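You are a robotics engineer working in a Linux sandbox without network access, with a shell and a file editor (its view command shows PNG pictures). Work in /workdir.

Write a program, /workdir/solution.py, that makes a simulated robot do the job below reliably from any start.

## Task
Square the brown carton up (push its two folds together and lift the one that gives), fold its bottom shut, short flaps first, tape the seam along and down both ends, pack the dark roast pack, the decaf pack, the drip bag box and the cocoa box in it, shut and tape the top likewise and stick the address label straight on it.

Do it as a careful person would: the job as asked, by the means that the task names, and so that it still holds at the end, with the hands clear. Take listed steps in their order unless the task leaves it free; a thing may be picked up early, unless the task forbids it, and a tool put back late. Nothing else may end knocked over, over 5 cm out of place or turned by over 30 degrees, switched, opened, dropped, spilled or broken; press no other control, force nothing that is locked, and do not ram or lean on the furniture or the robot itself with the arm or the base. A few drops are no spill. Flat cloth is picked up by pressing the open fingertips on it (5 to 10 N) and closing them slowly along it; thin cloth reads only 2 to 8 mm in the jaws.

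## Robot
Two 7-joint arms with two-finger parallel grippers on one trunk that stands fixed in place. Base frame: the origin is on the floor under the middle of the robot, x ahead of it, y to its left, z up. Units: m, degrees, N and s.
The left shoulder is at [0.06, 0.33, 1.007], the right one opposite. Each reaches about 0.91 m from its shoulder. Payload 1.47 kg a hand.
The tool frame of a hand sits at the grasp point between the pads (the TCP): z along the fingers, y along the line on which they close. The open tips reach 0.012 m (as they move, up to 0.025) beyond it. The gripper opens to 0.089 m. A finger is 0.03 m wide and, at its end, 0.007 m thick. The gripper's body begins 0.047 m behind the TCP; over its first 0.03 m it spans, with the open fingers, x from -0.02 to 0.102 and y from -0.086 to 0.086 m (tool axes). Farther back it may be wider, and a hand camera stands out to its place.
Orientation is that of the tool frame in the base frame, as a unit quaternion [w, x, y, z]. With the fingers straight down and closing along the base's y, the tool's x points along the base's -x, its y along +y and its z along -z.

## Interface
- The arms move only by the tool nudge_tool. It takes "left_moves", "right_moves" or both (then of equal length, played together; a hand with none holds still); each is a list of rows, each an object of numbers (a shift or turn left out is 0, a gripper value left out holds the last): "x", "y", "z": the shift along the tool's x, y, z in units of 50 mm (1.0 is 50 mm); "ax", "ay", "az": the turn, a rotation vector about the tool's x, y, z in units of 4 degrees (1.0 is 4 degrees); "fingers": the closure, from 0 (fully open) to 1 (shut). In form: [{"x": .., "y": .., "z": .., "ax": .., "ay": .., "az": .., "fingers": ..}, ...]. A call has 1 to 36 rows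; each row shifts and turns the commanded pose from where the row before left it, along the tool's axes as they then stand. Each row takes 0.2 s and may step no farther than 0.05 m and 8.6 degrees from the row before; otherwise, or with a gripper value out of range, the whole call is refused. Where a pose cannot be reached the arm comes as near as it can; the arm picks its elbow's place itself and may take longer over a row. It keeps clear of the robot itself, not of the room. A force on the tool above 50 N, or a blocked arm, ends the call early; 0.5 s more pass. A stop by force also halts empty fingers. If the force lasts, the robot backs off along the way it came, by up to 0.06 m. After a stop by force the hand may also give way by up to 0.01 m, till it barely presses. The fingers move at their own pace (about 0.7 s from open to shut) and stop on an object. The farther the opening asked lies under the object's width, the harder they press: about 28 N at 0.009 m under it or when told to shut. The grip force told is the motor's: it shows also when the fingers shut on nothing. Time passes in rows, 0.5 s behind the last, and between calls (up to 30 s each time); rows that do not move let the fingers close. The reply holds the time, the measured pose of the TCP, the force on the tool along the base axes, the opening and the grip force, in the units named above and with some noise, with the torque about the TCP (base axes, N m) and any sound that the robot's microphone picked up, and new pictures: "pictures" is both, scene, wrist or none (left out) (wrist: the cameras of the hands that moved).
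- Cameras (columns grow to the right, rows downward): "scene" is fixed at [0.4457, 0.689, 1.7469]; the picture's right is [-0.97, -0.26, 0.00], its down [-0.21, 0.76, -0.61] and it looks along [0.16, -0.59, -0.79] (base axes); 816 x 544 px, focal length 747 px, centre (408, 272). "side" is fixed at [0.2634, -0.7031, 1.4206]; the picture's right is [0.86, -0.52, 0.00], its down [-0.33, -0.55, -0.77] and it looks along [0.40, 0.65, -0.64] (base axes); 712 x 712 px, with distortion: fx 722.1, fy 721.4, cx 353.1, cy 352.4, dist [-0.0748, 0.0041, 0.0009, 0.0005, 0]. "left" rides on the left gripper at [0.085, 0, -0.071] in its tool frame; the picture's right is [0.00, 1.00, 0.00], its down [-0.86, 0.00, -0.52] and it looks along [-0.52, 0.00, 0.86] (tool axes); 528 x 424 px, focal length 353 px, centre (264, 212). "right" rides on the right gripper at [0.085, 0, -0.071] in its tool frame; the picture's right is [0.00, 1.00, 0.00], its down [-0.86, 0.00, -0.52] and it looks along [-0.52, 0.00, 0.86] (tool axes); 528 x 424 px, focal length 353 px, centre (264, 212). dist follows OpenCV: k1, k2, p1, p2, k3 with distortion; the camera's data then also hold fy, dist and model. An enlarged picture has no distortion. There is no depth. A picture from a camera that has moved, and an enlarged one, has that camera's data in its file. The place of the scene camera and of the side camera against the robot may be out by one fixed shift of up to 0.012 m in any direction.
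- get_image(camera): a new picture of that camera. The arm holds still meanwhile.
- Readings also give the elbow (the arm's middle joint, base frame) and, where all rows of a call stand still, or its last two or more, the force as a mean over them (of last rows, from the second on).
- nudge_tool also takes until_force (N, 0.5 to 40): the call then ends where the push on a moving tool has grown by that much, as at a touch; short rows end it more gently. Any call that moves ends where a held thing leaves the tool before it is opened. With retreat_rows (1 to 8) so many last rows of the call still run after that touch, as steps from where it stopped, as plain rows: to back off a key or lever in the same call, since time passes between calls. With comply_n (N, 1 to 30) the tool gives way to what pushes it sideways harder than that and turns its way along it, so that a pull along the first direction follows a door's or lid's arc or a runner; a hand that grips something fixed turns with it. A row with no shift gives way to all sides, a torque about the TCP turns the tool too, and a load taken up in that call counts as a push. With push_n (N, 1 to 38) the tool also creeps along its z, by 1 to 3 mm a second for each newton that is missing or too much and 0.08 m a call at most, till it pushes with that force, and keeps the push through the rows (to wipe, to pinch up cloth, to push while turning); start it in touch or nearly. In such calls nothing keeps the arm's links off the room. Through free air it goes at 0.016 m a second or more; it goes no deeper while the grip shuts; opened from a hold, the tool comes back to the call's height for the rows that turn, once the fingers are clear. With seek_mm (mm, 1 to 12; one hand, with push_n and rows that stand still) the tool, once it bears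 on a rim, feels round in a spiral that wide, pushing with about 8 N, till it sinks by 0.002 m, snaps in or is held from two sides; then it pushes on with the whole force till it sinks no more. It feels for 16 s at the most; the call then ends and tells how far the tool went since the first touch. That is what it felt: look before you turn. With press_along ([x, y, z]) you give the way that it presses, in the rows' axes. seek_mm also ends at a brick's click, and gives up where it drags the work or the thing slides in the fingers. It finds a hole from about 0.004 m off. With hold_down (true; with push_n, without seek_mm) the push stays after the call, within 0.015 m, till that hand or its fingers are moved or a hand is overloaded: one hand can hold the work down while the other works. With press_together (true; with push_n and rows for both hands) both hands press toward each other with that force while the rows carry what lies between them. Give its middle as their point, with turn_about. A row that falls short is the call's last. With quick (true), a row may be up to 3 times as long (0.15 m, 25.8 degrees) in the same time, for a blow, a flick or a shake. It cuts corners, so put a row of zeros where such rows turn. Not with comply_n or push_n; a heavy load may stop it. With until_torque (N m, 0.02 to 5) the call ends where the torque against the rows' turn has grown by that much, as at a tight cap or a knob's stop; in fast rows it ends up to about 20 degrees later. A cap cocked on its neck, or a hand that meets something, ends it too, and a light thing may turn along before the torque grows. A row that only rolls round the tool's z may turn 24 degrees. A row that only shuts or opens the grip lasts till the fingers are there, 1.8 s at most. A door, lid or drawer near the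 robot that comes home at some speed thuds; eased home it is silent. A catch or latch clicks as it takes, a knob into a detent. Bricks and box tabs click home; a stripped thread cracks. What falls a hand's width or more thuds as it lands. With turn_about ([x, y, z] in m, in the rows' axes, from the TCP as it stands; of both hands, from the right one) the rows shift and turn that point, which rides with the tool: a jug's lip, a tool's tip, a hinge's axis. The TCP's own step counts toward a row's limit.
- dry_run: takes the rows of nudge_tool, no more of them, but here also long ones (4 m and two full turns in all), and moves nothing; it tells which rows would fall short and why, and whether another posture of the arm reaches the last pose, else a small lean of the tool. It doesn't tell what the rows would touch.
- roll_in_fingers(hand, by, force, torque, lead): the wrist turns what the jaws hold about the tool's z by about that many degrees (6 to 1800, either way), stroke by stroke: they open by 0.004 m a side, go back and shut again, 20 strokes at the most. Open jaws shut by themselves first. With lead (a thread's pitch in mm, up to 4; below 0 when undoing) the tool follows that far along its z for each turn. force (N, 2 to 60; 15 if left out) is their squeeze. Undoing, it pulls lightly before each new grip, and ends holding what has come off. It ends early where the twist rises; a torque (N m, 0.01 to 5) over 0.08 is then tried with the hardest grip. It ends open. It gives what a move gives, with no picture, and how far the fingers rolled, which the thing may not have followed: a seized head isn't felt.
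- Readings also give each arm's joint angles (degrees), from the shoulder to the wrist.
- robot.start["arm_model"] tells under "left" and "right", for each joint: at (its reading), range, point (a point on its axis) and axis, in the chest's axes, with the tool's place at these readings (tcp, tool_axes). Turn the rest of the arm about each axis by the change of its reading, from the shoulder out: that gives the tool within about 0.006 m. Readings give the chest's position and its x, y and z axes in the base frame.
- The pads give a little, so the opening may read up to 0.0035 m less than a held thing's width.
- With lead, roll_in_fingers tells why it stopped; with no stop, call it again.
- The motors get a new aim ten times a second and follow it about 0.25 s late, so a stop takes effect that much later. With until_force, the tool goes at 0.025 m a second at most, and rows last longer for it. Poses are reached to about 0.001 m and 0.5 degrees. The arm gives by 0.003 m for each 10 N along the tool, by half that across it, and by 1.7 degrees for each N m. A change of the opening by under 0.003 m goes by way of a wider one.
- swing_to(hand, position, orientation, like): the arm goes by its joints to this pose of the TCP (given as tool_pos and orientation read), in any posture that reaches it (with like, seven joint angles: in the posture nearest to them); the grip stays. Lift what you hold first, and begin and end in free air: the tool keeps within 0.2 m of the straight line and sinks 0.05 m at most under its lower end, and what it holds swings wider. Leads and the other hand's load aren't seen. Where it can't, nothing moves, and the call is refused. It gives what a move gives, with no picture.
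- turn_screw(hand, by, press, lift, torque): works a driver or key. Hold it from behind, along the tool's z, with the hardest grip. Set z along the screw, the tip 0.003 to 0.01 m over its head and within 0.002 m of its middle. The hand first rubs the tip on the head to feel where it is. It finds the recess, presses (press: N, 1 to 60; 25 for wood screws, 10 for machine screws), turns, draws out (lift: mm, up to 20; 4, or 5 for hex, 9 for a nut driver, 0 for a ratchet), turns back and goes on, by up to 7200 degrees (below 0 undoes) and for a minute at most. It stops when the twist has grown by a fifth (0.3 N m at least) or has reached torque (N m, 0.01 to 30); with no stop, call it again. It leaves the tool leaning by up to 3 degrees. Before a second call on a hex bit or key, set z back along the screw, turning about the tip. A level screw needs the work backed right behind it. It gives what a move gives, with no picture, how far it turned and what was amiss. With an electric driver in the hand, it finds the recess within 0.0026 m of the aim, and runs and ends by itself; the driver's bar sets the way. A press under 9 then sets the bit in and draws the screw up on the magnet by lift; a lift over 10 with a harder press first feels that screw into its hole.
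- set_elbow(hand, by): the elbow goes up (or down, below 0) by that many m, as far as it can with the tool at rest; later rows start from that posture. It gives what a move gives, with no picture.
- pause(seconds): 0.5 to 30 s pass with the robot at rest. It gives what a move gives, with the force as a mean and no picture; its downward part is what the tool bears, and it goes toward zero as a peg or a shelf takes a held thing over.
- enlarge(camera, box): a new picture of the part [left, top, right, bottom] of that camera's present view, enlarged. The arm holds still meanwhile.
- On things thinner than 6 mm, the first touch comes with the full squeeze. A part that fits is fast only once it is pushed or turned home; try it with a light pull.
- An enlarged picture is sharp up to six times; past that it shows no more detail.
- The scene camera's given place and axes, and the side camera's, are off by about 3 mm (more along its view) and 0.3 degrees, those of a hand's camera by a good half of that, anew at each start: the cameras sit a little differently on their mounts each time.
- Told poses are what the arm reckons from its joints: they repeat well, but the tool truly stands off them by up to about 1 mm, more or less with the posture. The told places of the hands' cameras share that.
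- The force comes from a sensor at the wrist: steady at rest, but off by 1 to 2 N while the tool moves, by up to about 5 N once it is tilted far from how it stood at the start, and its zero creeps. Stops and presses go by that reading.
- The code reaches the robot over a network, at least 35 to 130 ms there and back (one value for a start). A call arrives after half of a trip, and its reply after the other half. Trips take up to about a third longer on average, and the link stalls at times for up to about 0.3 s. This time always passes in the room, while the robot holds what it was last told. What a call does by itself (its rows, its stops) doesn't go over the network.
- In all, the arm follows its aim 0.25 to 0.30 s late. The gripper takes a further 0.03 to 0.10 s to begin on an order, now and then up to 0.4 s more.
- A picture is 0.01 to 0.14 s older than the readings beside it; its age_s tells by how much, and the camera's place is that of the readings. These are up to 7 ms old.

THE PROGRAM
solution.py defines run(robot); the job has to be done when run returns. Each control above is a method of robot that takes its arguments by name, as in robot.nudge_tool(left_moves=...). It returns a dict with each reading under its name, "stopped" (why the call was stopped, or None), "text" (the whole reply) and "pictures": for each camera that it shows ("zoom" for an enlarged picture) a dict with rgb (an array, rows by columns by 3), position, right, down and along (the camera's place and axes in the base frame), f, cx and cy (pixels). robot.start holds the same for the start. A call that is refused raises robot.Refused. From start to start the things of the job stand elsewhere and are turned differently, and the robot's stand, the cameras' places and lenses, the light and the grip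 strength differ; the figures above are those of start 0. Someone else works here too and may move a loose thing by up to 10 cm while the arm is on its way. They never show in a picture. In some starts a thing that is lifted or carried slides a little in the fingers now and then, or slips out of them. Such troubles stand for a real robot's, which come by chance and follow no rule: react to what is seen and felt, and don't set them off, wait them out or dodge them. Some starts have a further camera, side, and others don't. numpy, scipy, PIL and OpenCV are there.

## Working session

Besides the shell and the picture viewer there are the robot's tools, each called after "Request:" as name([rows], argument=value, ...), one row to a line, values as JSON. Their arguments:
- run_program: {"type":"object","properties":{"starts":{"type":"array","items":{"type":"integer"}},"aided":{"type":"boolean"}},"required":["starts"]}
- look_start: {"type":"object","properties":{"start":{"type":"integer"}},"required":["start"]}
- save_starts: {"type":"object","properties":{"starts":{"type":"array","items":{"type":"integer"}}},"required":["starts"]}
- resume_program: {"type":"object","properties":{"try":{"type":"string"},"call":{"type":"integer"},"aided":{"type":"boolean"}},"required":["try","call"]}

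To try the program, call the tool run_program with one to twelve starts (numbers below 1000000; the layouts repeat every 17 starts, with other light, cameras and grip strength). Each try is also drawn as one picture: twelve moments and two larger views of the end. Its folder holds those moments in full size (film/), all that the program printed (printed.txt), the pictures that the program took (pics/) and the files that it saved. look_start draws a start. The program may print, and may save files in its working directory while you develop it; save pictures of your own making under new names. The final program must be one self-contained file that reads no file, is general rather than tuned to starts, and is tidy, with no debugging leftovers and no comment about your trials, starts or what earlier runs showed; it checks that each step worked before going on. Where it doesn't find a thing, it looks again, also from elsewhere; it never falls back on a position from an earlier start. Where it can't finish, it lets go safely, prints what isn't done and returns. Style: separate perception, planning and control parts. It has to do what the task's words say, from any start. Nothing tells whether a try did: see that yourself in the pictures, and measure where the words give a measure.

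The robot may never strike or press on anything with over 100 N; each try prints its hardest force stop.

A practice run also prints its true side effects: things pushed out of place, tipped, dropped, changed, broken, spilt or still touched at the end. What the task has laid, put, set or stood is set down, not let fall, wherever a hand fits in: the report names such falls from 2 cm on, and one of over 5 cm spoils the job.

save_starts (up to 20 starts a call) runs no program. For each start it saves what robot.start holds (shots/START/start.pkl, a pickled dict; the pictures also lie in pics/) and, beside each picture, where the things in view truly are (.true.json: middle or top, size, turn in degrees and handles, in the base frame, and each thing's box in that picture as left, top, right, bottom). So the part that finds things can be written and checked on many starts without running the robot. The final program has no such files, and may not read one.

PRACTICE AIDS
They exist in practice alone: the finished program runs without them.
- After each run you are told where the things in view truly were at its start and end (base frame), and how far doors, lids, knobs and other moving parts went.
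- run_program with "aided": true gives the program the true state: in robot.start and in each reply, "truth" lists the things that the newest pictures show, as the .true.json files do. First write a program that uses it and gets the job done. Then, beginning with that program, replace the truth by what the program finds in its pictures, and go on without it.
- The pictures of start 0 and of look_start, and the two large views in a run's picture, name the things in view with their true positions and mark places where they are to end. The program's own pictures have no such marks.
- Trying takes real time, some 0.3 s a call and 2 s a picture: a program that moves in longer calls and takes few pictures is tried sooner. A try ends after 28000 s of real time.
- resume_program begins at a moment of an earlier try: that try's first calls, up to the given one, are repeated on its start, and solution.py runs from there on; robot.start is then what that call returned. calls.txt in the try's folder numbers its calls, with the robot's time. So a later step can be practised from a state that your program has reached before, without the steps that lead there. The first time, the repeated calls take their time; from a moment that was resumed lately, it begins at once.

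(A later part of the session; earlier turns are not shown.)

```bash
cd /workdir; cat src/a_geom.py src/b_perc.py
```

```text
"""Erect a carton, tape its bottom, pack four goods in it, tape its top and label it.

The parts, in order: measures and geometry, perception, planning, control, looking, and the job.
Lengths are in metres, angles in degrees, forces in newtons, and places in the base frame.
"""
import math
import re
from contextlib import suppress
from functools import partial

import cv2
import numpy as np
from scipy.optimize import least_squares
from scipy.spatial.transform import Rotation

# ----------------------------------------------------------------------------------------------
# Measures and geometry
# ----------------------------------------------------------------------------------------------
X, Y, Z = np.eye(3)
SIGNS = np.array([[i, j, k] for i in (-1, 1) for j in (-1, 1) for k in (-1, 1)])
RING = np.array([[-1, -1, 0], [1, -1, 0], [1, 1, 0], [-1, 1, 0]])
HANDS = ('left', 'right')
SIDE = {'left': 1, 'right': -1}
TABLE, TABLE_EDGE = 0.74, 0.49

LONG, SHORT, FLAP, CARD = 0.22, 0.19, 0.095, 0.0035     # inner wall lengths, flap depth, thickness
LONG_HINGE, SHORT_HINGE = 0.056, 0.052                  # heights of the flaps' creases over mid-wall
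END, FLANK = LONG / 2 + CARD, SHORT / 2 + CARD          # outer faces, from the carton's middle
LID, RIM = LONG_HINGE + CARD / 2, LONG_HINGE + FLAP         # a shut and an open end, from the middle

GOODS = {'dark roast pack': (0.100, 0.055, 0.044), 'decaf pack': (0.100, 0.055, 0.044),
         'drip bag box': (0.085, 0.055, 0.040), 'cocoa box': (0.075, 0.050, 0.042)}
LABEL_LENGTH, LABEL_WIDTH, FEEDER_TOP = 0.110, 0.092, 0.815

# The gun's frame lies in the axis of its roll: x toward the nose, z up as it lies.
GUN_GRIP = np.array([-0.079, -0.026, 0.006])
GUN_ROLLER = np.array([0.106, -0.059, 0.001])
GUN_MIDDLE, ROLLER_RADIUS = TABLE + 0.029, 0.012

FULL_WIDTH, TIP = 0.0888, 0.0245                        # open jaws; shut fingertips beyond the TCP
TIP_CORNERS = np.array([[i * x, j * y, z] for x, y, z in ((0.016, 0.006, TIP), (0.008, 0.013, 0.015))
                        for i in (-1, 1) for j in (-1, 1)])
CAMERA_POINT = np.array([0.085, 0.0, -0.071])           # a hand's camera, in the tool frame
CAMERA_AXES = np.array([[0.0, 1.0, 0.0], [-0.855, 0.0, -0.519], [-0.519, 0.0, 0.855]]).T


class Trouble(Exception):
    """A step did not go as it should."""


class OutOfReach(Trouble):
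    """An arm has fallen short of its pose."""


def cos(degrees):
    return math.cos(math.radians(degrees))


def sin(degrees):
    return math.sin(math.radians(degrees))


def unit(v):
    return np.asarray(v, float) / np.linalg.norm(v)


def wrap(degrees, period=360):
    return (degrees + period / 2) % period - period / 2


def heading(azimuth):
    return np.array([cos(azimuth), sin(azimuth), 0.0])


def azimuth_of(v):
    return math.degrees(math.atan2(v[1], v[0]))


def rot(axis, degrees):
    return Rotation.from_rotvec(unit(axis) * math.radians(degrees)).as_matrix()


def frame(z, x):
    """The axes (as columns) with this z and with x as near as can be to the one given."""
    z = unit(z)
    x = unit(x - z * (x @ z))
    return np.column_stack([x, np.cross(z, x), z])


def ramp(value, *knots):
    """The piecewise straight function through the (input, output) knots."""
    return float(np.interp(value, *zip(*knots)))


def sweep(start, end, step):
    """Values after start up to end, no farther apart than step."""
    return np.linspace(start, end, 1 + max(1, math.ceil(abs(end - start) / step)))[1:]


def tip_length(width):
    """How far the fingertips reach beyond the TCP at this opening."""
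    return TIP + 0.070 * width - 2.364 * width ** 2


class Place:
    """Where a thing is: a point of it and its axes, turned by yaw and then pitched about its y."""

    def __init__(self, point, yaw, pitch=0.0):
        self.point, self.yaw, self.pitch = np.array(point, float), float(yaw), float(pitch)
        self.axes = rot(Z, yaw) @ rot(Y, pitch)
        self.x, self.y, self.z = self.axes.T

    def at(self, x=0.0, y=0.0, z=0.0):
        return self.point + self.axes @ (x, y, z)

    def lifted(self, height):
        return Place(self.point + height * Z, self.yaw, self.pitch)

    def gap_to(self, other):
        return float(np.linalg.norm((self.point - other.point)[:2]))


class Block(Place):
    """A box round a place, of this length, width and height."""

    def __init__(self, point, yaw, size):
        super().__init__(point, yaw)
        self.size = np.array(size, float)
        self.top = self.point[2] + self.size[2] / 2

    @classmethod
    def standing(cls, point, yaw, size):
        return cls((point[0], point[1], TABLE + size[2] / 2), yaw, size)

    def moved(self, shift):
        return Block(self.point + shift, self.yaw, self.size)

    def corners(self):
        return self.point + (SIGNS * self.size / 2) @ self.axes.T

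    def outline(self):
        """Points round its foot."""
        edges = np.concatenate([np.linspace(a, b, 8, endpoint=False) for a, b in zip(RING, np.roll(RING, -1, 0))])
        return self.point * (1, 1, 0) + (edges * self.size / 2) @ self.axes.T + (TABLE + 0.003) * Z

    def distance(self, points):
        """How far the nearest of the points stays from it."""
        return float((np.abs((points - self.point) @ self.axes) - self.size / 2).max(-1).min())

    def clearance(self, other):
        return min(self.distance(other.outline()), other.distance(self.outline()))


# ----------------------------------------------------------------------------------------------
# Perception: things are found by colour, and placed by fitting the outline of a model of them
# ----------------------------------------------------------------------------------------------
# Each colour: its hue, how far the hue may be off, and the least and the most saturation.
COLOURS = {'card': (32, 8, 0.27, 0.62), 'tape': (29, 7, 0.58, 1.0), 'carton': (31, 8, 0.27, 1.0),
           'red': (3, 13, 0.2, 1.0), 'green': (136, 32, 0.16, 1.0), 'blue': (217, 16, 0.3, 1.0),
           'yellow': (42, 5.5, 0.52, 1.0)}
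GOOD_COLOURS = dict(zip(GOODS, ('red', 'green', 'blue', 'yellow')))


class View:
    """A picture from a hand's camera. Grey is how the table looks to that camera."""

    def __init__(self, picture, width, grey=None):
        self.eye, self.focal = np.array(picture['position']), picture['f']
        self.axes = np.column_stack([picture[name] for name in ('right', 'down', 'along')])
        self.centre = np.array([picture['cx'], picture['cy']]) - 0.5
        rgb = cv2.GaussianBlur(np.asarray(picture['rgb'], np.float32), (0, 0), 0.8)
        self.clear = self._past_fingers(rgb.shape[:2], width)
        self.grey = self._table_grey(rgb) if grey is None else grey
        self.rgb = (rgb / self.grey).astype(np.float32)
        self.hue, self.saturation, self.value = cv2.split(cv2.cvtColor(self.rgb, cv2.COLOR_RGB2HSV))
        self.shares = {}

    def _past_fingers(self, shape, width):
        clear = np.ones(shape, np.uint8)
        outline = [(-0.002, tip_length(width) + 0.003), (0.016, tip_length(width) + 0.003), (0.032, -0.012),
                   (0.05, -0.045), (-0.012, -0.045)]
        for side in (-1, 1):
            points = [(x, side * (width / 2 + y), z) for x in (-0.02, 0.02) for y, z in outline]
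            rays = (points - CAMERA_POINT) @ CAMERA_AXES
            pixels = rays[:, :2] / rays[:, 2:] * self.focal + self.centre
            cv2.fillConvexPoly(clear, cv2.convexHull(pixels.astype(np.int32)), 0)
        return clear

    def _table_grey(self, rgb):
        spots = [(x, y, TABLE) for x in np.linspace(0.52, 0.84, 17) for y in np.linspace(-0.6, 0.55, 58)]
        pixels = self.project(np.array(spots))
        colours = self.sample(rgb, pixels[self.shows(pixels)])
        return np.median(colours[np.ptp(colours, axis=1) < 0.27 * colours.max(1)], 0)

    def project(self, points):
        rays = (points - self.eye) @ self.axes
        return rays[..., :2] / np.maximum(rays[..., 2:], 0.01) * self.focal + self.centre

    def on_plane(self, pixels, height):
        rays = np.column_stack([(pixels - self.centre) / self.focal, np.ones(len(pixels))]) @ self.axes.T
        return self.eye + rays * (height - self.eye[2]) / np.minimum(rays[:, 2:], -0.01)

    @staticmethod
    def sample(image, pixels):
        shape = pixels.shape[:-1] + image.shape[2:]
        if not pixels.size:
            return np.zeros(shape)
        maps = pixels.astype(np.float32).reshape(len(pixels), -1, 2)
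        return cv2.remap(image, maps, None, cv2.INTER_LINEAR).reshape(shape)

    def shows(self, pixels):
        return self.sample(self.clear, pixels) > 0

    def share(self, colour):
        """How much each pixel is of this colour, from 0 to 1."""
        if colour not in self.shares:
            if colour == 'white':
                margins = [(self.value - 1.4) / 0.5, (0.2 - self.saturation) / 0.1]
            else:
                hue, spread, least, most = COLOURS[colour]
                margins = [(1 - np.abs(wrap(self.hue - hue)) / spread) * 2, (self.saturation - least) / 0.14,
                           (most + 0.05 - self.saturation) / 0.1, (self.value - 0.1) / 0.1]
            self.shares[colour] = (np.clip(np.min(margins, 0) + 0.5, 0, 1) * self.clear).astype(np.float32)
        return self.shares[colour]

    def cover(self, colour, points):
        """The share of this colour at those of the points that the view shows."""
        pixels = self.project(np.array(points))
        return self.sample(self.share(colour), pixels[self.shows(pixels)])

    def patches(self, colour, height, least, most, thinnest=1):
        """The patches of a colour over the table, each as points at this height, that have an
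        area between least and most; the largest come first. Thinnest is in pixels."""
        mask = cv2.morphologyEx((self.share(colour) > 0.5).astype(np.uint8), cv2.MORPH_CLOSE, np.ones((3, 3), np.uint8))
        mask = cv2.morphologyEx(mask, cv2.MORPH_OPEN, np.ones((thinnest, thinnest), np.uint8))
        found = []
        for contour in cv2.findContours(mask, cv2.RETR_EXTERNAL, cv2.CHAIN_APPROX_SIMPLE)[0]:
            if len(contour) > 3:
                points = self.on_plane(cv2.convexHull(contour)[:, 0], height)
                area, (x, y, _) = cv2.contourArea(points[:, :2].astype(np.float32)), points.mean(0)
                if least < area < most and 0.42 < x < 1.02 and abs(y) < 0.76:
                    found.append((area, points))
        return [points for _, points in sorted(found, key=lambda patch: -patch[0])[:4]]


def bounds(points):
    """The middle, and the azimuth of the long side, of the least rectangle round level points."""
    middle, (first, second), angle = cv2.minAreaRect((points[:, :2] * 1000).astype(np.float32))
    return middle[0] / 1000, middle[1] / 1000, angle + (90 if second > first else 0)


def outline_samples(view, solids):
    """Spots along the common outline of convex solids: the weights that make each of them from
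    the solids' corners, and the outward normals in the picture."""
    corners = view.project(np.concatenate(solids))
    firsts = np.cumsum([0] + [len(solid) for solid in solids])
    hulls = [first + cv2.convexHull(corners[first:last].astype(np.float32), returnPoints=False)[:, 0]
             for first, last in zip(firsts, firsts[1:])]
    edges = [(corners[hull], np.roll(corners[hull], -1, 0) - corners[hull]) for hull in hulls]
    outward = [along[:, ::-1] * (1, -1) / (1e-9 + np.linalg.norm(along, axis=1)[:, None]) for _, along in edges]
    weights, normals, identity = [], [], np.eye(len(corners))
    spacing = max(3, np.ptp(np.clip(corners, 0, 530), axis=0).max() / 40)
    for hull, (_, along), out in zip(hulls, edges, outward):
        for start, end, length, normal in zip(hull, np.roll(hull, -1), np.linalg.norm(along, axis=1), out):
            count = min(100, round(length / spacing))
            t = (np.arange(count)[:, None] + 0.5) / max(count, 1)
            weights.append((1 - t) * identity[start] + t * identity[end])
            normals.append(np.tile(normal, (count, 1)))
    weights, normals = np.concatenate(weights), np.concatenate(normals)
    pixels = view.project(weights @ np.concatenate(solids))
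    keep = view.shows(pixels + 4 * normals) & view.shows(pixels - 4 * normals)
    for (starts, _), out in zip(edges, outward):
        for beyond in (1.5, 4):
            keep &= ((pixels + beyond * normals) @ out.T - (starts * out).sum(1)).max(1) > 0
    return weights[keep], normals[keep], pixels[keep]


def edge_offsets(view, colour, pixels, normals, reach):
    """How far along each normal the colour ends, and whether it clearly does."""
    steps = np.arange(-reach - 3, reach + 4)
    lines = pixels[:, None] + steps[:, None] * normals[:, None]
    share, rgb = view.sample(view.share(colour), lines), np.sqrt(view.sample(view.rgb, lines))
    fall = (share[:, :-6] + share[:, 1:-5] - share[:, 5:-1] - share[:, 6:]) / 2
    change = np.linalg.norm(rgb[:, 2:] - rgb[:, :-2], axis=2)
    strength = np.maximum(fall, 0) * np.sqrt(change[:, 2:-2]) * view.shows(lines[:, 6:])
    rows, best = np.arange(len(pixels)), (strength / (1 + (steps[3:-3] / reach) ** 2 / 2)).argmax(1)
    before, peak, after = (change[rows, best + k] for k in (1, 2, 3))
    fine = np.clip((after - before) / np.maximum(2 * (2 * peak - before - after), 1e-3), -1, 1)
    return best - reach + fine, (fall[rows, best] > 0.35) & (strength[rows, best] > 0)


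def fit_outline(views, colour, model, start, slack, reaches=(10, 5, 3)):
    """Move the model's values from start until its outline follows the colour's edge; slack is how
    far each may be off. Gives the values and the share of the outline that is borne out."""
    start, slack = np.array(start, float), np.array(slack, float)
    values, change, support = start, np.zeros(len(start)), 0.0
    for reach in reaches:
        marks, count = [], 0
        for view in views:
            weights, normals, pixels = outline_samples(view, model(values))
            count += len(pixels)
            if len(pixels):
                offsets, clear = edge_offsets(view, colour, pixels, normals, reach)
                marks.append((view, weights[clear], normals[clear], (pixels + offsets[:, None] * normals)[clear]))
        if sum(len(mark[1]) for mark in marks) < 20:
            return values, 0.0

        def misses(scaled):
            corners = np.concatenate(model(start + scaled * slack))
            return np.concatenate([((view.project(weights @ corners) - edges) * normals).sum(1)
                                   for view, weights, normals, edges in marks] + [scaled])

        fit = least_squares(misses, change, loss='cauchy', f_scale=reach / 3, max_nfev=10)
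        values, change = start + fit.x * slack, fit.x
        allowed = np.concatenate([1.0 + 0.0025 * view.focal / np.linalg.norm(weights @ np.concatenate(model(values)) - view.eye, axis=1)
                                  for view, weights, _, _ in marks])
        support = float((np.abs(fit.fun[:-len(start)]) < allowed).sum() / count)
    return values, support


def best_fit(fits, least):
    """The values of the best of several fits, or None if even that is poor."""
    values, support = max(fits, key=lambda fit: fit[1], default=(None, 0))
    return values if support > least else None


PLACE_SLACK = (0.05, 0.05, 40)


def find_block(views, colour, size, height, starts, rounding=0.0):
    def model(values):
        return [Block((*values[:2], height), values[2], np.subtract(size, rounding)).corners()]

    fits = [fit_outline(views, colour, model, start, PLACE_SLACK) for start in starts]
    return [(Block((*values[:2], height), values[2], size), support) for values, support in fits]


def flat_solids(values):
    """The flat carton: its walls, the flaps on its left and the thicker ones on its right."""
    flat = Place((*values[:2], TABLE), values[2])
    return [Block(flat.at(0, y, z), flat.yaw, size).corners()
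            for y, z, size in ((-0.0015, 0.004, (2 * LONG_HINGE, 0.411, 0.006)), (0.0997, 0.004, (0.301, 0.199, 0.006)),
                               (-0.0967, 0.008, (0.302, 0.213, 0.008)))]


def find_flat(views):
    patches = [patch for view in views for patch in view.patches('card', TABLE + 0.008, 0.02, 0.2, 21)
               if patch[:, 0].mean() > TABLE_EDGE and abs(patch[:, 1].mean()) < 0.5]
    if not patches:
        return None
    starts = [bounds(points) for points in [np.concatenate(patches)] + patches]
    values = best_fit([fit_outline(views, 'card', flat_solids, (x, y, wrap(yaw, 90)), PLACE_SLACK)
                       for x, y, yaw in starts], 0.6)
    return None if values is None else Block.standing(values, values[2], (2 * RIM, LONG + SHORT + CARD, 0.012))


def find_good(views, name, near=None, floors=(TABLE,)):
    """The good, on whichever face it lies; most likely it is as expected or on its broad face."""
    colour, (length, width, height) = GOOD_COLOURS[name], GOODS[name]
    rounding = (0.0035, 0.0025, 0.001) if 'pack' in name else 0.001
    starts = [bounds(patch) for view in views for patch in view.patches(colour, floors[0] + 0.03, 0.0015, 0.03)]
    starts = [(x, y, yaw + turn) for x, y, yaw in starts for turn in (0, 60, 120)]
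    guesses = [] if near is None else [(near.size, near.point[2], [(*near.point[:2], near.yaw)], 0.15)]
    for size, bonus in (((length, width, height), 0.1), ((length, height, width), 0), ((width, height, length), 0)):
        guesses += [(size, floor + size[2] / 2, starts, bonus) for floor in floors]
    fits = []
    for *guess, bonus in guesses:
        if best_fit(fits, 0.87) is None:
            fits += [(good, support + bonus) for good, support in find_block(views, colour, *guess, rounding)]
    return best_fit(fits, 0.65)


def find_label(views, height=FEEDER_TOP):
    """The label, lying level at this height; its x points away from the robot."""
    starts = [bounds(patch) for view in views for patch in view.patches('white', height, 0.007, 0.014)]
    label = best_fit(find_block(views, 'white', (LABEL_LENGTH, LABEL_WIDTH, 0.0004), height, starts), 0.6)
    return None if label is None else Place(label.point, wrap(label.yaw, 180))


def gun_solids(values):
    """The red parts of the gun: the hub of its roll and its handle."""
    gun = Place((*values[:2], GUN_MIDDLE), values[2])
    hub = np.array([0.0376 * heading(azimuth) for azimuth in range(0, 360, 15)]) + gun.at(-0.0018, 0.0011, 0.028)
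    return [hub, Block(gun.at(-0.124, GUN_GRIP[1]), gun.yaw, (0.128, 0.02, 0.03)).corners()]


def find_gun(views, near=None):
    starts = [] if near is None else [(*near.point[:2], near.yaw)]
    for view in views:
        for patch in view.patches('red', GUN_MIDDLE + 0.028, 0.003, 0.006):
            places = [Place((*bounds(patch)[:2], GUN_MIDDLE + 0.015), yaw) for yaw in range(-180, 180, 6)]
            gun = max(places, key=lambda gun: view.cover('red', [gun.at(x, GUN_GRIP[1]) for x in sweep(-0.06, -0.18, 0.01)]).sum())
            starts.append((*gun.point[:2], gun.yaw))
    values = best_fit([fit_outline(views, 'red', gun_solids, start, PLACE_SLACK) for start in starts], 0.6)
    return None if values is None else Place((*values[:2], GUN_MIDDLE), values[2])


class Shape:
    """A state of the carton: the height of its middle, the angle of its lower flaps, and those of
    the upper ones (the left long, the right long and both short flaps)."""

    SLACK = {0: 2, 51: 8, 90: 0}        # how far a flap that is open, sprung back or shut may be off

    def __init__(self, middle, lower, left, right, short, lying=False):
        self.middle, self.lower, self.lying = TABLE + middle, lower, lying
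        self.upper = left, right, short, short
        self.slack = [self.SLACK[angle] for angle in self.upper]

    def solids(self, values):
        x, y, yaw, skew = values[:4]
        if self.lying:
            short, axis = heading(yaw + 90), -heading(yaw)
            long = Z * cos(skew) - short * sin(skew)
        else:
            long, short, axis = heading(yaw), heading(yaw + 90 + skew), Z
        middle = np.array([x, y, self.middle])
        solids = [middle + SIGNS @ (long * END, short * FLANK, axis * LONG_HINGE)]
        walls = [(side * out, along * (length / 2 - 0.002), side * out * (across + CARD) / 2, hinge)
                 for out, along, length, across, hinge in ((short, long, LONG, SHORT, LONG_HINGE),
                                                           (long, short, SHORT, LONG, SHORT_HINGE)) for side in (1, -1)]
        for up, angles in ((axis, values[4:]), (-axis, [self.lower] * 4)):
            for (out, half, wall, hinge), angle in zip(walls, angles):
                flap = (up * cos(angle) - out * sin(angle)) * FLAP / 2
                face = (up * sin(angle) + out * cos(angle)) * CARD / 2
                solids.append(middle + wall + up * hinge + flap + SIGNS @ (half, flap, face))
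        return solids


class Opening:
    """The bottom or the top of the carton: the shapes that it goes through while it faces up."""

    def __init__(self, name, middle, lower):
        self.name = name
        self.open, self.half_folded = Shape(middle, lower, 0, 0, 0), Shape(middle, lower, 0, 51, 90)
        self.folded, self.shut = Shape(middle, lower, 51, 51, 90), Shape(middle, lower, 90, 90, 90)


TUBE = Shape(END, 0, 0, 0, 0, lying=True)
BOTTOM, TOP = Opening('bottom', RIM, 0), Opening('top', LID, 90)


class Carton(Place):
    """The carton as seen: skew is how far its walls are off square, and flaps holds the angle of
    the upper long flap on each hand's side."""

    def __init__(self, shape, values):
        super().__init__((*values[:2], shape.middle), values[2], -90 if shape.lying else 0)
        self.shape, self.skew, self.flaps = shape, values[3], dict(zip(HANDS, values[4:]))


def find_carton(views, guesses):
    """The carton, from guesses (shape, place) of which the first is the likeliest."""
    fits = []
    for shift in [0 * X] + [0.07 * heading(azimuth) for azimuth in range(0, 360, 60)]:
        for rank, (shape, near) in enumerate(guesses):
            values, support = fit_outline(views, 'carton', shape.solids, (*(near.point + shift)[:2], near.yaw, 0, *shape.upper),
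                                          (0.05, 0.05, 20, 10, *shape.slack), (30, 16, 8, 4, 3))
            fits.append((Carton(shape, values), support - 0.08 * (rank > 0)))
        if best_fit(fits, 0.78) is not None:
            break
    return best_fit(fits, 0.55)


CLEAR_TAPE, FAINT_TAPE = 0.2, 0.025      # least contrasts of tape, and of tape seen under glare


def strip_contrast(view, start, end, across):
    """How much a strip differs in tint from the card on both sides of it, in its poorest third."""
    def tint(offset):
        logs = np.log(view.sample(view.rgb, view.project(np.linspace(start, end, 24) + offset * across)) + 0.02)
        return (logs - logs.mean(1, keepdims=True)).reshape(3, 8, 3).mean(1)

    card = (tint(-0.045) + tint(0.045)) / 2
    return min(np.linalg.norm(tint(offset) - card, axis=1).min() for offset in (-0.008, 0.008))


def tape_on_seam(box, view):
    return strip_contrast(view, box.at(-0.1, 0, LID), box.at(0.1, 0, LID), box.y)


def tape_on_leg(box, view, end, up=1):
    """The contrast of tape on an end wall, next to its upper or lower edge."""
    return strip_contrast(view, box.at(end * END, 0, up * (LID - 0.014)), box.at(end * END, 0, up * (LID - 0.036)), box.y)
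```

```bash
cd /workdir; cat src/c_plan.py
```

```text
# ----------------------------------------------------------------------------------------------
# Planning: poses (point, axes) of the hands and paths made of them
# ----------------------------------------------------------------------------------------------
# The carton is worked on with its seam aslant: so the gun meets both end walls nearly head-on,
# within reach of the right arm, and the left arm stays out of its way.
WORK_YAW = -42.0
START_LEG, END_LEG = 0.048, 0.042       # how far down the end walls the roller goes
SHOULDERS = {hand: np.array([0.06, 0.33 * SIDE[hand], 1.007]) for hand in HANDS}
READY_POSTURE = [0.0, -33.0, 0.0, 135.0, 0.0, 58.0, 0.0]        # joint angles of either arm
ELBOW_OUT_POSTURE = [-35.0, 40.0, 45.0, 80.0, 80.0, 35.0, 100.0]   # of the right arm, before taping


def work_place(label):
    """Where the carton stands: before the robot, with room for a good between it and the feeder."""
    return Place((0.608, np.clip(label.point[1] - 0.31, -0.072, -0.036), TABLE), WORK_YAW)


def leaning(toward=0.0, tilt=0.0, camera=0.0):
    """Fingers down with the camera toward one azimuth, then the wrist leant toward another."""
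    return rot(heading(toward + 90), tilt) @ frame(-Z, heading(camera))


def shifted(pose, shift):
    return pose[0] + shift, pose[1]


def closure(width):
    return float(np.clip(1 - width / FULL_WIDTH, 0, 1))


def stretch(hand, pose):
    """The share of the arm's reach that a pose takes."""
    x, y, z = (pose[0] - SHOULDERS[hand]) @ pose[1]
    return math.hypot(math.hypot(x, y) - 0.076, z - 0.247) / 0.648


def raised(hand, pose, height, reach=0.975):
    """The pose moved up to a height, and leant toward the shoulder as far as the reach needs."""
    point = pose[0] * (1, 1, 0) + height * Z
    axis = heading(azimuth_of(SHOULDERS[hand] - point) + 90)
    poses = [(point, rot(axis, tilt) @ pose[1]) for tilt in range(0, 45, 3)]
    return next((pose for pose in poses if stretch(hand, pose) < reach), poses[-1])


def lifting_clear(hand, pose):
    """A path straight up from among the things."""
    heights = sweep(pose[0][2], max(pose[0][2] + 0.01, 1.10), 0.04)
    return [raised(hand, pose, height, 0.995) for height in heights]


def turning(hand, start, end):
    """A path between poses with the fingers down that does not wind the wrist up."""
    point = (start[0] + end[0]) / 2
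    outward = azimuth_of(point - SHOULDERS[hand])
    camera = outward + sum(wrap(azimuth_of(pose[1][:, 0]) - outward) for pose in (start, end)) / 2
    return [raised(hand, (point, leaning(camera=camera)), point[2]), end]


def ready_pose(hand):
    return np.array([0.45, 0.30 * SIDE[hand], 1.08]), leaning(180, 20)


def viewing(eye, target, up=Z):
    """The pose that puts a hand's camera at eye, looking at target."""
    along, down = frame(np.subtract(target, eye), -up).T[[2, 0]]
    axes = Rotation.from_matrix(np.column_stack([np.cross(down, along), down, along]) @ CAMERA_AXES.T).as_matrix()
    return eye - axes @ CAMERA_POINT, axes


def table_view(hand, aside=0.25):
    """A hand's camera high over its half of the table; the fingers hide only the table's edge."""
    return viewing(np.array([0.44, aside * SIDE[hand], 1.29]), (0.60, aside * SIDE[hand], TABLE), X)


def table_views(*hands, asides=(0.25, 0.45, 0.12)):
    return [{hand: table_view(hand, aside) for hand in hands} for aside in asides]


def close_view(hand, point):
    """A hand's camera nearly over a point, higher than the carton."""
    outward = unit((point - SHOULDERS[hand]) * (1, 1, 0))
    back = max(0.03, np.linalg.norm((point - SHOULDERS[hand])[:2]) - 0.62)
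    eye = (point - back * outward) * (1, 1, 0) + 1.15 * Z
    return viewing(eye, point - 0.02 * outward, outward)


def tape_views(box):
    """Each hand's camera looks at one end wall."""
    return {'left': viewing(box.at(-0.30, 0.06, 0.30), box.at(-0.13, 0, 0)),
            'right': viewing(box.at(0.22, -0.22, 0.30), box.at(0.11, 0, 0))}


def carton_view(hand, point):
    """A hand's camera looks down at the carton from its own side, over the fingers."""
    eye = np.array([0.41, point[1] + 0.24 * SIDE[hand], point[2] + 0.41])
    return viewing(eye, point + (eye - point) * (0.3, 0.3, 0) - 0.04 * Z, point - eye + Z)


def touching(point, normal, axes):
    """Shut fingertips, centred over point, just touch the face that has this outward normal."""
    middle = axes[:, 2] * TIP
    return point - middle + normal * ((middle - TIP_CORNERS @ axes.T) @ normal).max(), axes


def pivoting(point, normal, axes):
    """The foremost corner of the shut fingertips is at point."""
    corners = TIP_CORNERS[:4] @ axes.T
    return point - corners[np.argmin(corners @ normal)], axes


# Squaring up. The hinge is the crease on the table between the flat carton's two lower walls.

FOLD_HEIGHT = {'left': 0.0032, 'right': 0.010}       # where a fingertip bites into its fold
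SQUEEZE, OVERBEND = 0.022, 134


def hinge_of_flat(flat):
    return Place(flat.at(0, (SHORT - LONG) / 2) * (1, 1, 0) + TABLE * Z, flat.yaw)


def hinge_of_tube(tube, angle):
    return Place(tube.at(0, (SHORT - LONG * cos(angle)) / 2) * (1, 1, 0) + TABLE * Z, tube.yaw)


def tube_on(hinge):
    return Place(hinge.at(0, -SHORT / 2, END), hinge.yaw)


def squaring_slide(hinge):
    """How far the carton is drawn to the left while it opens, to end before the robot."""
    return float(np.clip(0.065 - hinge.point[1], 0.07, 0.17))


def fold_pose(hinge, hand, aside, height, tilt):
    axes = leaning(hinge.yaw + 90 * SIDE[hand], tilt, hinge.yaw)
    return hinge.at(0, aside, height + FOLD_HEIGHT[hand]) - axes @ (0, 0.006 * SIDE[hand], TIP), axes


def squeezing(hinge, gap, height=0.0):
    """The shut fingertips outside the two folds."""
    return {'left': fold_pose(hinge, 'left', LONG + gap, height, 12),
            'right': fold_pose(hinge, 'right', -SHORT - gap, height, 12)}


def unfolding(hinge, angle, slide):
    """The left fold is lifted by angle while it stays pushed toward the right one."""
    along, across = ramp(angle, (6, 0.022), (20, 0.0073), (80, 0.0073), (95, 0.0036)), ramp(angle, (0, 0), (20, 0.0014))
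    inward = along * cos(angle) + across * sin(angle)
    down = max(0, along * sin(angle) - across * cos(angle)) * min(1, angle / 20) / 3
    aside = ramp(angle, (30, 0), (90, slide))
    return {'left': fold_pose(hinge, 'left', aside + LONG * cos(angle) - inward, LONG * sin(angle) - down,
                              ramp(angle, (20, 12), (90, 45))),
            'right': fold_pose(hinge, 'right', aside - SHORT + max(0, inward), ramp(angle, (20, 0), (80, 0.002)),
                               ramp(angle, (20, 12), (80, 42)))}


def bending(hinge, angle, radius=0.2, gap=0.004):
    """The left fingertips on the left wall, which stands at this angle."""
    return fold_pose(hinge, 'left', radius * cos(angle) + gap * sin(angle), radius * sin(angle) - gap * cos(angle), 45)


def beside_wall(hinge, angle):
    point, axes = bending(hinge, angle)
    return raised('left', (point + 0.07 * Y - 0.02 * X, axes), point[2] + 0.08)


# Carrying the carton between both hands

CLAMP_ROLL = 15     # of the right hand, so that its wrist can turn the carton right over


def clamp_poses(box, gap, grip):
    """The open right hand square on one long wall and the left fingertip as a pivot opposite it."""
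    axes = box.axes @ rot(Y, CLAMP_ROLL) @ frame(Y, -Z)
    right = box.at(grip[0], -FLANK - gap - tip_length(FULL_WIDTH), grip[1]), axes
    toward = 90 + ramp(box.yaw, (-47, -8), (-15, 0))
    left = pivoting(box.at(grip[0], FLANK + gap, grip[1]), box.y, leaning(toward, 57, toward - 90))
    return {'left': left, 'right': right}


def clamp_approach(box, grip):
    """Where the hands come from, and go to, over the things on the table."""
    poses = clamp_poses(box, 0.02, grip)
    return {'left': shifted(poses['left'], 0.08 * (Y + Z) - 0.03 * X),
            'right': shifted(poses['right'], 0.10 * Z - 0.02 * box.y)}


def resting_height(pitch, bottom):
    """How high the middle of a carton on the table is; bottom is how far that end stands out."""
    upright = cos(pitch)
    return TABLE + END * abs(sin(pitch)) + (RIM * upright if upright > 0 else -bottom * upright)


def set_down(place):
    return place.lifted(resting_height(place.pitch, LID) - 0.001 - place.point[2])


def stand_up_path(tube, work):
    """From lying on a short wall to standing bottom-up at the work place, just off the table."""
    path = []
    for t in sweep(0, 1, 1 / 18):
        point = tube.point + t * (work.point - tube.point) * X
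        point[2] = resting_height(90 * t - 90, RIM) + ramp(t, (0, 0.015), (0.3, 0.03), (1, 0.055))
        path.append(Place(point, tube.yaw, 90 * t - 90))
    start, end = path[-1].point, work.point + (RIM + 0.055) * Z
    return path + [Place(start + min(1, 1.6 * t) * (end - start), tube.yaw + t * (work.yaw - tube.yaw))
                   for t in sweep(0, 1, 1 / 12)]


def turn_over_path(box, work):
    """From bottom-up to upright at the work place, just off the table."""
    path = []
    for t in sweep(0, 1, 1 / 36):
        point = box.point + min(1, 3 * t) * (work.point - box.point) - 0.04 * sin(180 * t) * box.x
        point[2] = resting_height(-180 * t, LID) + ramp(t, (0, 0.02), (0.1, 0.05))
        path.append(Place(point, box.yaw + min(1, 3 * t) * (work.yaw - box.yaw), -180 * t))
    return path


# Folding and holding the flaps

CREASE, SEAM_HOLD_WIDTH = 97, 0.066     # how far a short flap is bent; the jaws astride the seam


def short_flap_pose(box, end, angle, lift=0.0):
    """The right fingertips bear down on the edge of a short flap that is folded by angle."""
    inward = -end * box.x
    along, outer = Z * cos(angle) + inward * sin(angle), Z * sin(angle) - inward * cos(angle)
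    axes = leaning(box.yaw - 90, ramp(angle, (25, 20), (80, 5)), box.yaw)
    edge = (box.at(end * LONG / 2, 0, SHORT_HINGE) + along * (FLAP - ramp(angle, (50, 0), (95, 0.006)))
            + outer * CARD * min(1, 0.5 + angle / 10) + inward * ramp(angle, (0, 0), (5, 0.0015), (25, 0)))
    press = ramp(angle, (20, 0.007), (45, 0.0035), (90, 0.0023))
    return edge + (lift - press) * Z - axes @ (0, -0.006 * np.sign(axes[2, 1]), TIP), axes


def short_flaps_hold(box, height):
    """The open left hand bridges both short flaps, beside the right long flap's sweep."""
    axes = leaning(box.yaw + 180, ramp(height, (0.0, 0), (0.04, 4), (0.07, 10), (0.12, 16)), box.yaw + 90)
    along = ramp(height, (0.02, -0.015), (0.06, -0.002))
    return box.at(along, 0.03, SHORT_HINGE + CARD + height) - axes[:, 2] * tip_length(FULL_WIDTH), axes


def flap_hand(box, hand):
    return leaning(90, 45, 0) if hand == 'left' else leaning(box.yaw - 90, 45, box.yaw)


def long_flap_pose(box, hand, angle, gap):
    """A hand's fingertips over the outer face of its long flap, which is folded by angle."""
    inward, along = -SIDE[hand] * box.y, -0.03 if hand == 'left' else 0.0
    up, outer = Z * cos(angle) + inward * sin(angle), Z * sin(angle) - inward * cos(angle)
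    point = box.at(along, SIDE[hand] * SHORT / 2, LONG_HINGE) + up * ramp(angle, (40, 0.073), (90, 0.055))
    return touching(point + outer * (CARD + gap), outer, flap_hand(box, hand))


def beside_long_flap(box, hand):
    return shifted(long_flap_pose(box, hand, 0, 0.05 if hand == 'left' else 0.09), 0.06 * Z)


def seam_hold(box, height):
    """The half-open left hand astride the seam, on the half that the gun comes to last."""
    axes = leaning(box.yaw + 180, 25, box.yaw)
    return box.at(-0.05, 0, LID + height + 0.016 * sin(25)) - axes[:, 2] * tip_length(SEAM_HOLD_WIDTH), axes


def flank_hold(box, height):
    """The shut left hand on the left long flap, clear of the gun's track."""
    return touching(box.at(-0.03, 0.072, LID + height), Z, flap_hand(box, 'left'))


# The tape gun

GUN_OPENING = 0.055
GUN_WAYPOINT = np.array([0.57, -0.41, 1.09]), leaning(-90, 30)
GUN_RETURN = np.array([0.56, -0.38, 1.14]), leaning(-100, 40)
GUN_HANGING = np.array([0.57, -0.35, 1.22]), frame(Y, -Z)
GUN_STOP = np.array([0.558, -0.14, 1.12]), frame(-Y, X)          # the left hand, facing its side plate
GUN_PLATE = GUN_MIDDLE + GUN_GRIP[2] - TABLE                     # that plate, from the gripping TCP


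def gun_grasp(gun, height=0.0):
    """The hand round the gun's handle, leant toward its tail as far as the reach needs."""
    poses = [(gun.at(*GUN_GRIP) + TIP * (cos(tilt) - 1) * Z / 2, leaning(gun.yaw + 180, tilt, gun.yaw))
             for tilt in range(0, 36, 3)]
    grasp = next((pose for pose in poses if stretch('right', shifted(pose, 0.02 * Z)) < 0.987), poses[-1])
    poses = [shifted(grasp, height * Z - back * gun.x) for back in np.linspace(0, height, 11)]
    return next((pose for pose in poses if stretch('right', pose) < 0.987), poses[-1])


def gun_lifted(gun):
    return shifted(gun_grasp(gun, 0.2), -0.05 * gun.x)


class Track:
    """The right hand's poses that lead the gun's roller up one end wall, along the seam and down
    the other. Depth is how far the roller is aimed into the card; swing leans the gun toward the
    start wall."""

    START_SWING, END_SWING = 62, -72

    def __init__(self, box):
        self.box, self.roller = box, (GUN_ROLLER - GUN_GRIP) * (1, -1, -1)

    def lengthen(self, early):
        """Allow for a roller that has met the start wall sooner than planned."""
        self.roller[0] += early / sin(self.START_SWING)

    def pose(self, x, z, swing):
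        axes = self.box.axes @ rot(Y, swing) @ frame(Y, -Z)
        return self.box.at(x, 0, z) - axes @ self.roller, axes

    def above(self):
        return self.pose(0.05, LID + 0.12, 0)

    def before(self):
        return self.pose(END + 0.045, LID + 0.08, 35)

    def after(self):
        return self.pose(-END - 0.06, LID + 0.05, -10)

    def start_wall(self, down, depth):
        return self.pose(END + ROLLER_RADIUS - depth, LID - down, self.START_SWING)

    def top(self, x, depth):
        return self.pose(x, LID + ROLLER_RADIUS - depth, 0)

    def end_wall(self, down, depth, swing=None):
        swing = ramp(down, (0.006, -56), (0.016, self.END_SWING)) if swing is None else swing
        return self.pose(-END - ROLLER_RADIUS + depth, LID - down, swing)

    def corner(self, side, rise, depth, swing):
        radius = ROLLER_RADIUS + 0.003 - depth
        return self.pose(side * (END - 0.003 + radius * cos(rise)), LID - 0.003 + radius * sin(rise), swing)

    def first_corner(self, wall_depth, top_depth):
        return [self.corner(1, rise, ramp(rise, (0, wall_depth), (30, top_depth)),
                            ramp(rise, (15, self.START_SWING), (90, 10))) for rise in sweep(0, 90, 10)]

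    def second_corner(self, top_depth, wall_depth):
        return [self.corner(-1, rise, ramp(rise, (45, wall_depth), (90, top_depth)),
                            ramp(rise, (0, -50), (45, -20), (90, 0))) for rise in sweep(90, 0, 10)]


# The goods: where they may lie, how they are slid aside and how they are picked up

BACK_OF_TABLE = Block.standing((1.08, 0.0), 0, (0.4, 2.0, 0.4))      # where the leaflet stands


def hand_points(pose, width):
    """Points all over a hand."""
    half = width / 2
    parts = [((-0.037, -0.052, -0.19), (0.037, 0.052, -0.047)), ((-0.058, -0.03, -0.12), (0.108, 0.03, -0.066)),
             ((-0.018, -0.055 - 0.36 * width, -0.09), (0.018, 0.055 + 0.36 * width, -0.05))]
    for side in (-1, 1):
        parts += [((-0.016, side * half, -0.012), (0.016, side * (half + 0.013), tip_length(width))),
                  ((-0.018, side * half, -0.05), (0.018, side * (half + 0.024), -0.012))]
    points = np.concatenate([np.stack(np.meshgrid(*np.linspace(low, high, 5).T), -1).reshape(-1, 3) for low, high in parts])
    return pose[0] + points @ pose[1].T


def fits(hand, pose, width, obstacles, margin=0.005):
    """The arm reaches the pose, its wrist is not wound up, and the hand touches nothing."""
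    outward = azimuth_of(pose[0] - SHOULDERS[hand])
    if stretch(hand, pose) > 0.994 or abs(wrap(azimuth_of(pose[1][:, 0]) - outward)) > 135:
        return False
    points = hand_points(pose, width)
    return all(block.distance(points) > margin for block in obstacles)


def share_out(goods):
    """The hand for each good: the left one takes the two that lie on the left."""
    names = sorted(goods, key=lambda name: -goods[name].point[1])
    return dict(zip(names, ('left', 'left', 'right', 'right')))


def carton_block(box):
    return Block.standing(box.point, box.yaw, (2 * END, 2 * FLANK, box.point[2] + RIM - TABLE))


def feeder_block(label):
    return Block.standing(label.at(0.028), label.yaw, (0.12, 0.12, FEEDER_TOP - TABLE))


def label_block(label):
    return Block.standing(label.point, label.yaw, (LABEL_LENGTH, LABEL_WIDTH, FEEDER_TOP + 0.003 - TABLE))


def gun_blocks(gun):
    return [Block.standing(gun.at(-0.12, -0.026), gun.yaw, (0.14, 0.025, 0.045)),
            Block.standing(gun.at(0.032, -0.008), gun.yaw, (0.175, 0.126, 0.058))]


def work_room(flat, work, gun):
    """The parts of the table that must be free to square up and turn the carton and to take the gun."""
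    return [Block.standing(flat.point, flat.yaw, (0.06, LONG + SHORT + 0.10, 0.1)),
            Block.standing(gun.at(*GUN_GRIP), gun.yaw, (0.05, 0.10, 0.1)),
            Block.standing(work.point, work.yaw, (2 * END + 0.08, 2 * FLANK + 0.08, 0.1)),
            Block.standing(work.at(0, -0.2), work.yaw, (0.21, 0.3, 0.1))]


STACK_GRIP, STACK_GAP = 0.041, 0.007      # from the carton's middle: a packing hand, a good's inner end
GOOD_GRIP_DEPTH, GOOD_GRIP_PLAY = 0.008, 0.016


def good_grasp(good, camera):
    """The hand over the good, with its camera toward one end: the hand's back then clears the carton."""
    offset = good.size[0] / 2 + STACK_GAP - STACK_GRIP
    point = good.point + offset * heading(camera) + (good.size[2] / 2 - GOOD_GRIP_DEPTH) * Z
    return point, leaning(camera=camera)


def find_grasp(hand, good, obstacles):
    """A free grasp from which the good can be lifted straight up, or None."""
    if any(good.clearance(block) < 0.002 for block in obstacles if block.top > good.top + 0.02):
        return None
    outward = azimuth_of(good.point - SHOULDERS[hand])
    for camera in sorted((good.yaw, good.yaw + 180), key=lambda azimuth: abs(wrap(azimuth - outward))):
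        if fits(hand, good_grasp(good, camera), good.size[1] + GOOD_GRIP_PLAY, obstacles + [BACK_OF_TABLE]):
            return good_grasp(good, camera)
    return None


def find_slide(hand, good, in_the_way, obstacles, acceptable):
    """The shortest slide over the table to an acceptable place: the pose of shut fingertips on
    the good's top and their shift, or None."""
    inward = azimuth_of(SHOULDERS[hand] - good.point)
    presses = [touching(good.at(z=good.size[2] / 2), Z, leaning(toward, tilt, inward + 180))
               for toward, tilt in ((inward, 0), (inward, 20), (inward, 38), (90 * SIDE[hand], 25))]
    presses = [pose for pose in presses if fits(hand, pose, 0, obstacles)]
    near = [(block, min(0.008, good.clearance(block) - 0.001)) for block in in_the_way]
    directions = list(range(0, 360, 15))
    for length in sweep(0.01, 0.3, 0.01):
        found = []
        for direction in directions[:]:
            shift = length * heading(direction)
            there = good.moved(shift)
            if any(there.clearance(block) < least for block, least in near):
                directions.remove(direction)
            elif (there.outline()[:, 0].min() > TABLE_EDGE + 0.002 and abs(there.point[1]) < 0.5
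                  and acceptable(there) and acceptable(good.moved(shift * (1 + 0.012 / length)))):
                found += [(min(there.clearance(block) for block in obstacles), pose, shift * (1 + 0.008 / length))
                          for pose in presses if fits(hand, shifted(pose, shift), 0, obstacles)][:1]
        if found:
            return max(found, key=lambda option: option[0])[1:]
    return None


def find_clearing(hand, good, solid, label, flat, work, room):
    """A slide that takes a good out of the work room, if possible to where it can be picked up."""
    obstacles = solid + [label_block(label)]
    later = obstacles + [carton_block(Place(work.point + LID * Z, work.yaw))]

    def outside(there):
        return all(there.clearance(block) > 0 for block in room)

    def handy(there):
        return outside(there) and find_grasp(hand, there, later) is not None

    in_the_way = solid + [flat, BACK_OF_TABLE]
    return (find_slide(hand, good, in_the_way, obstacles, handy)
            or find_slide(hand, good, in_the_way, obstacles, outside))


def carton_floor(box):
    return box.point[2] - SHORT_HINGE + CARD / 2


def good_in_stack(box, hand, good, packed):
    """Where a hand sets a good down: each hand has one end of the carton, and the good's x, like
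    the hand's camera, points to the other end."""
    good = Block.standing(box.at(-SIDE[hand] * (good.size[0] / 2 + STACK_GAP)), box.yaw + 90 - 90 * SIDE[hand], good.size)
    below = [other.top for other in packed
             if good.clearance(Block.standing(other.point, other.yaw, other.size - (0.024, 0.01, 0))) < 0]
    return good.moved((max(below + [carton_floor(box)]) - TABLE) * Z)


def stack_entry(box, hand, good):
    """The hand comes down clear of the end wall, and then moves toward it."""
    return shifted(good_grasp(good, good.yaw), SIDE[hand] * 0.018 * box.x)


# The label is pinched by the end that overhangs the feeder, and goes on the left flap

LABEL_PINCH, LABEL_ASIDE = 0.017, 0.045
LABEL_WAYPOINT = np.array([0.60, 0.34, 1.02]), leaning(180, 70)


def label_hold(label, tilt, ahead=0.0, height=0.0):
    """The left fingertips round the near end of a label that lies at this place."""
    axes = frame(label.x * cos(tilt) - Z * sin(tilt), -label.y)
    return label.at(LABEL_PINCH - LABEL_LENGTH / 2 + ahead, 0, height) - TIP * axes[:, 2], axes


def label_spot(box):
    return Place(box.at(0, LABEL_ASIDE, LID), box.yaw)


def label_laying(spot, height):
    """The label's far end rests where it belongs while its near end is held at this height."""
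    free = LABEL_LENGTH - LABEL_PINCH
    return label_hold(spot, ramp(height, (0.012, 27), (0.05, 20)), free - math.sqrt(free ** 2 - min(height, 0.05) ** 2), height)


def label_dab(spot, x, y, height):
    return touching(spot.at(x, y, height), Z, leaning(spot.yaw - 90, 15, spot.yaw + 90))
```

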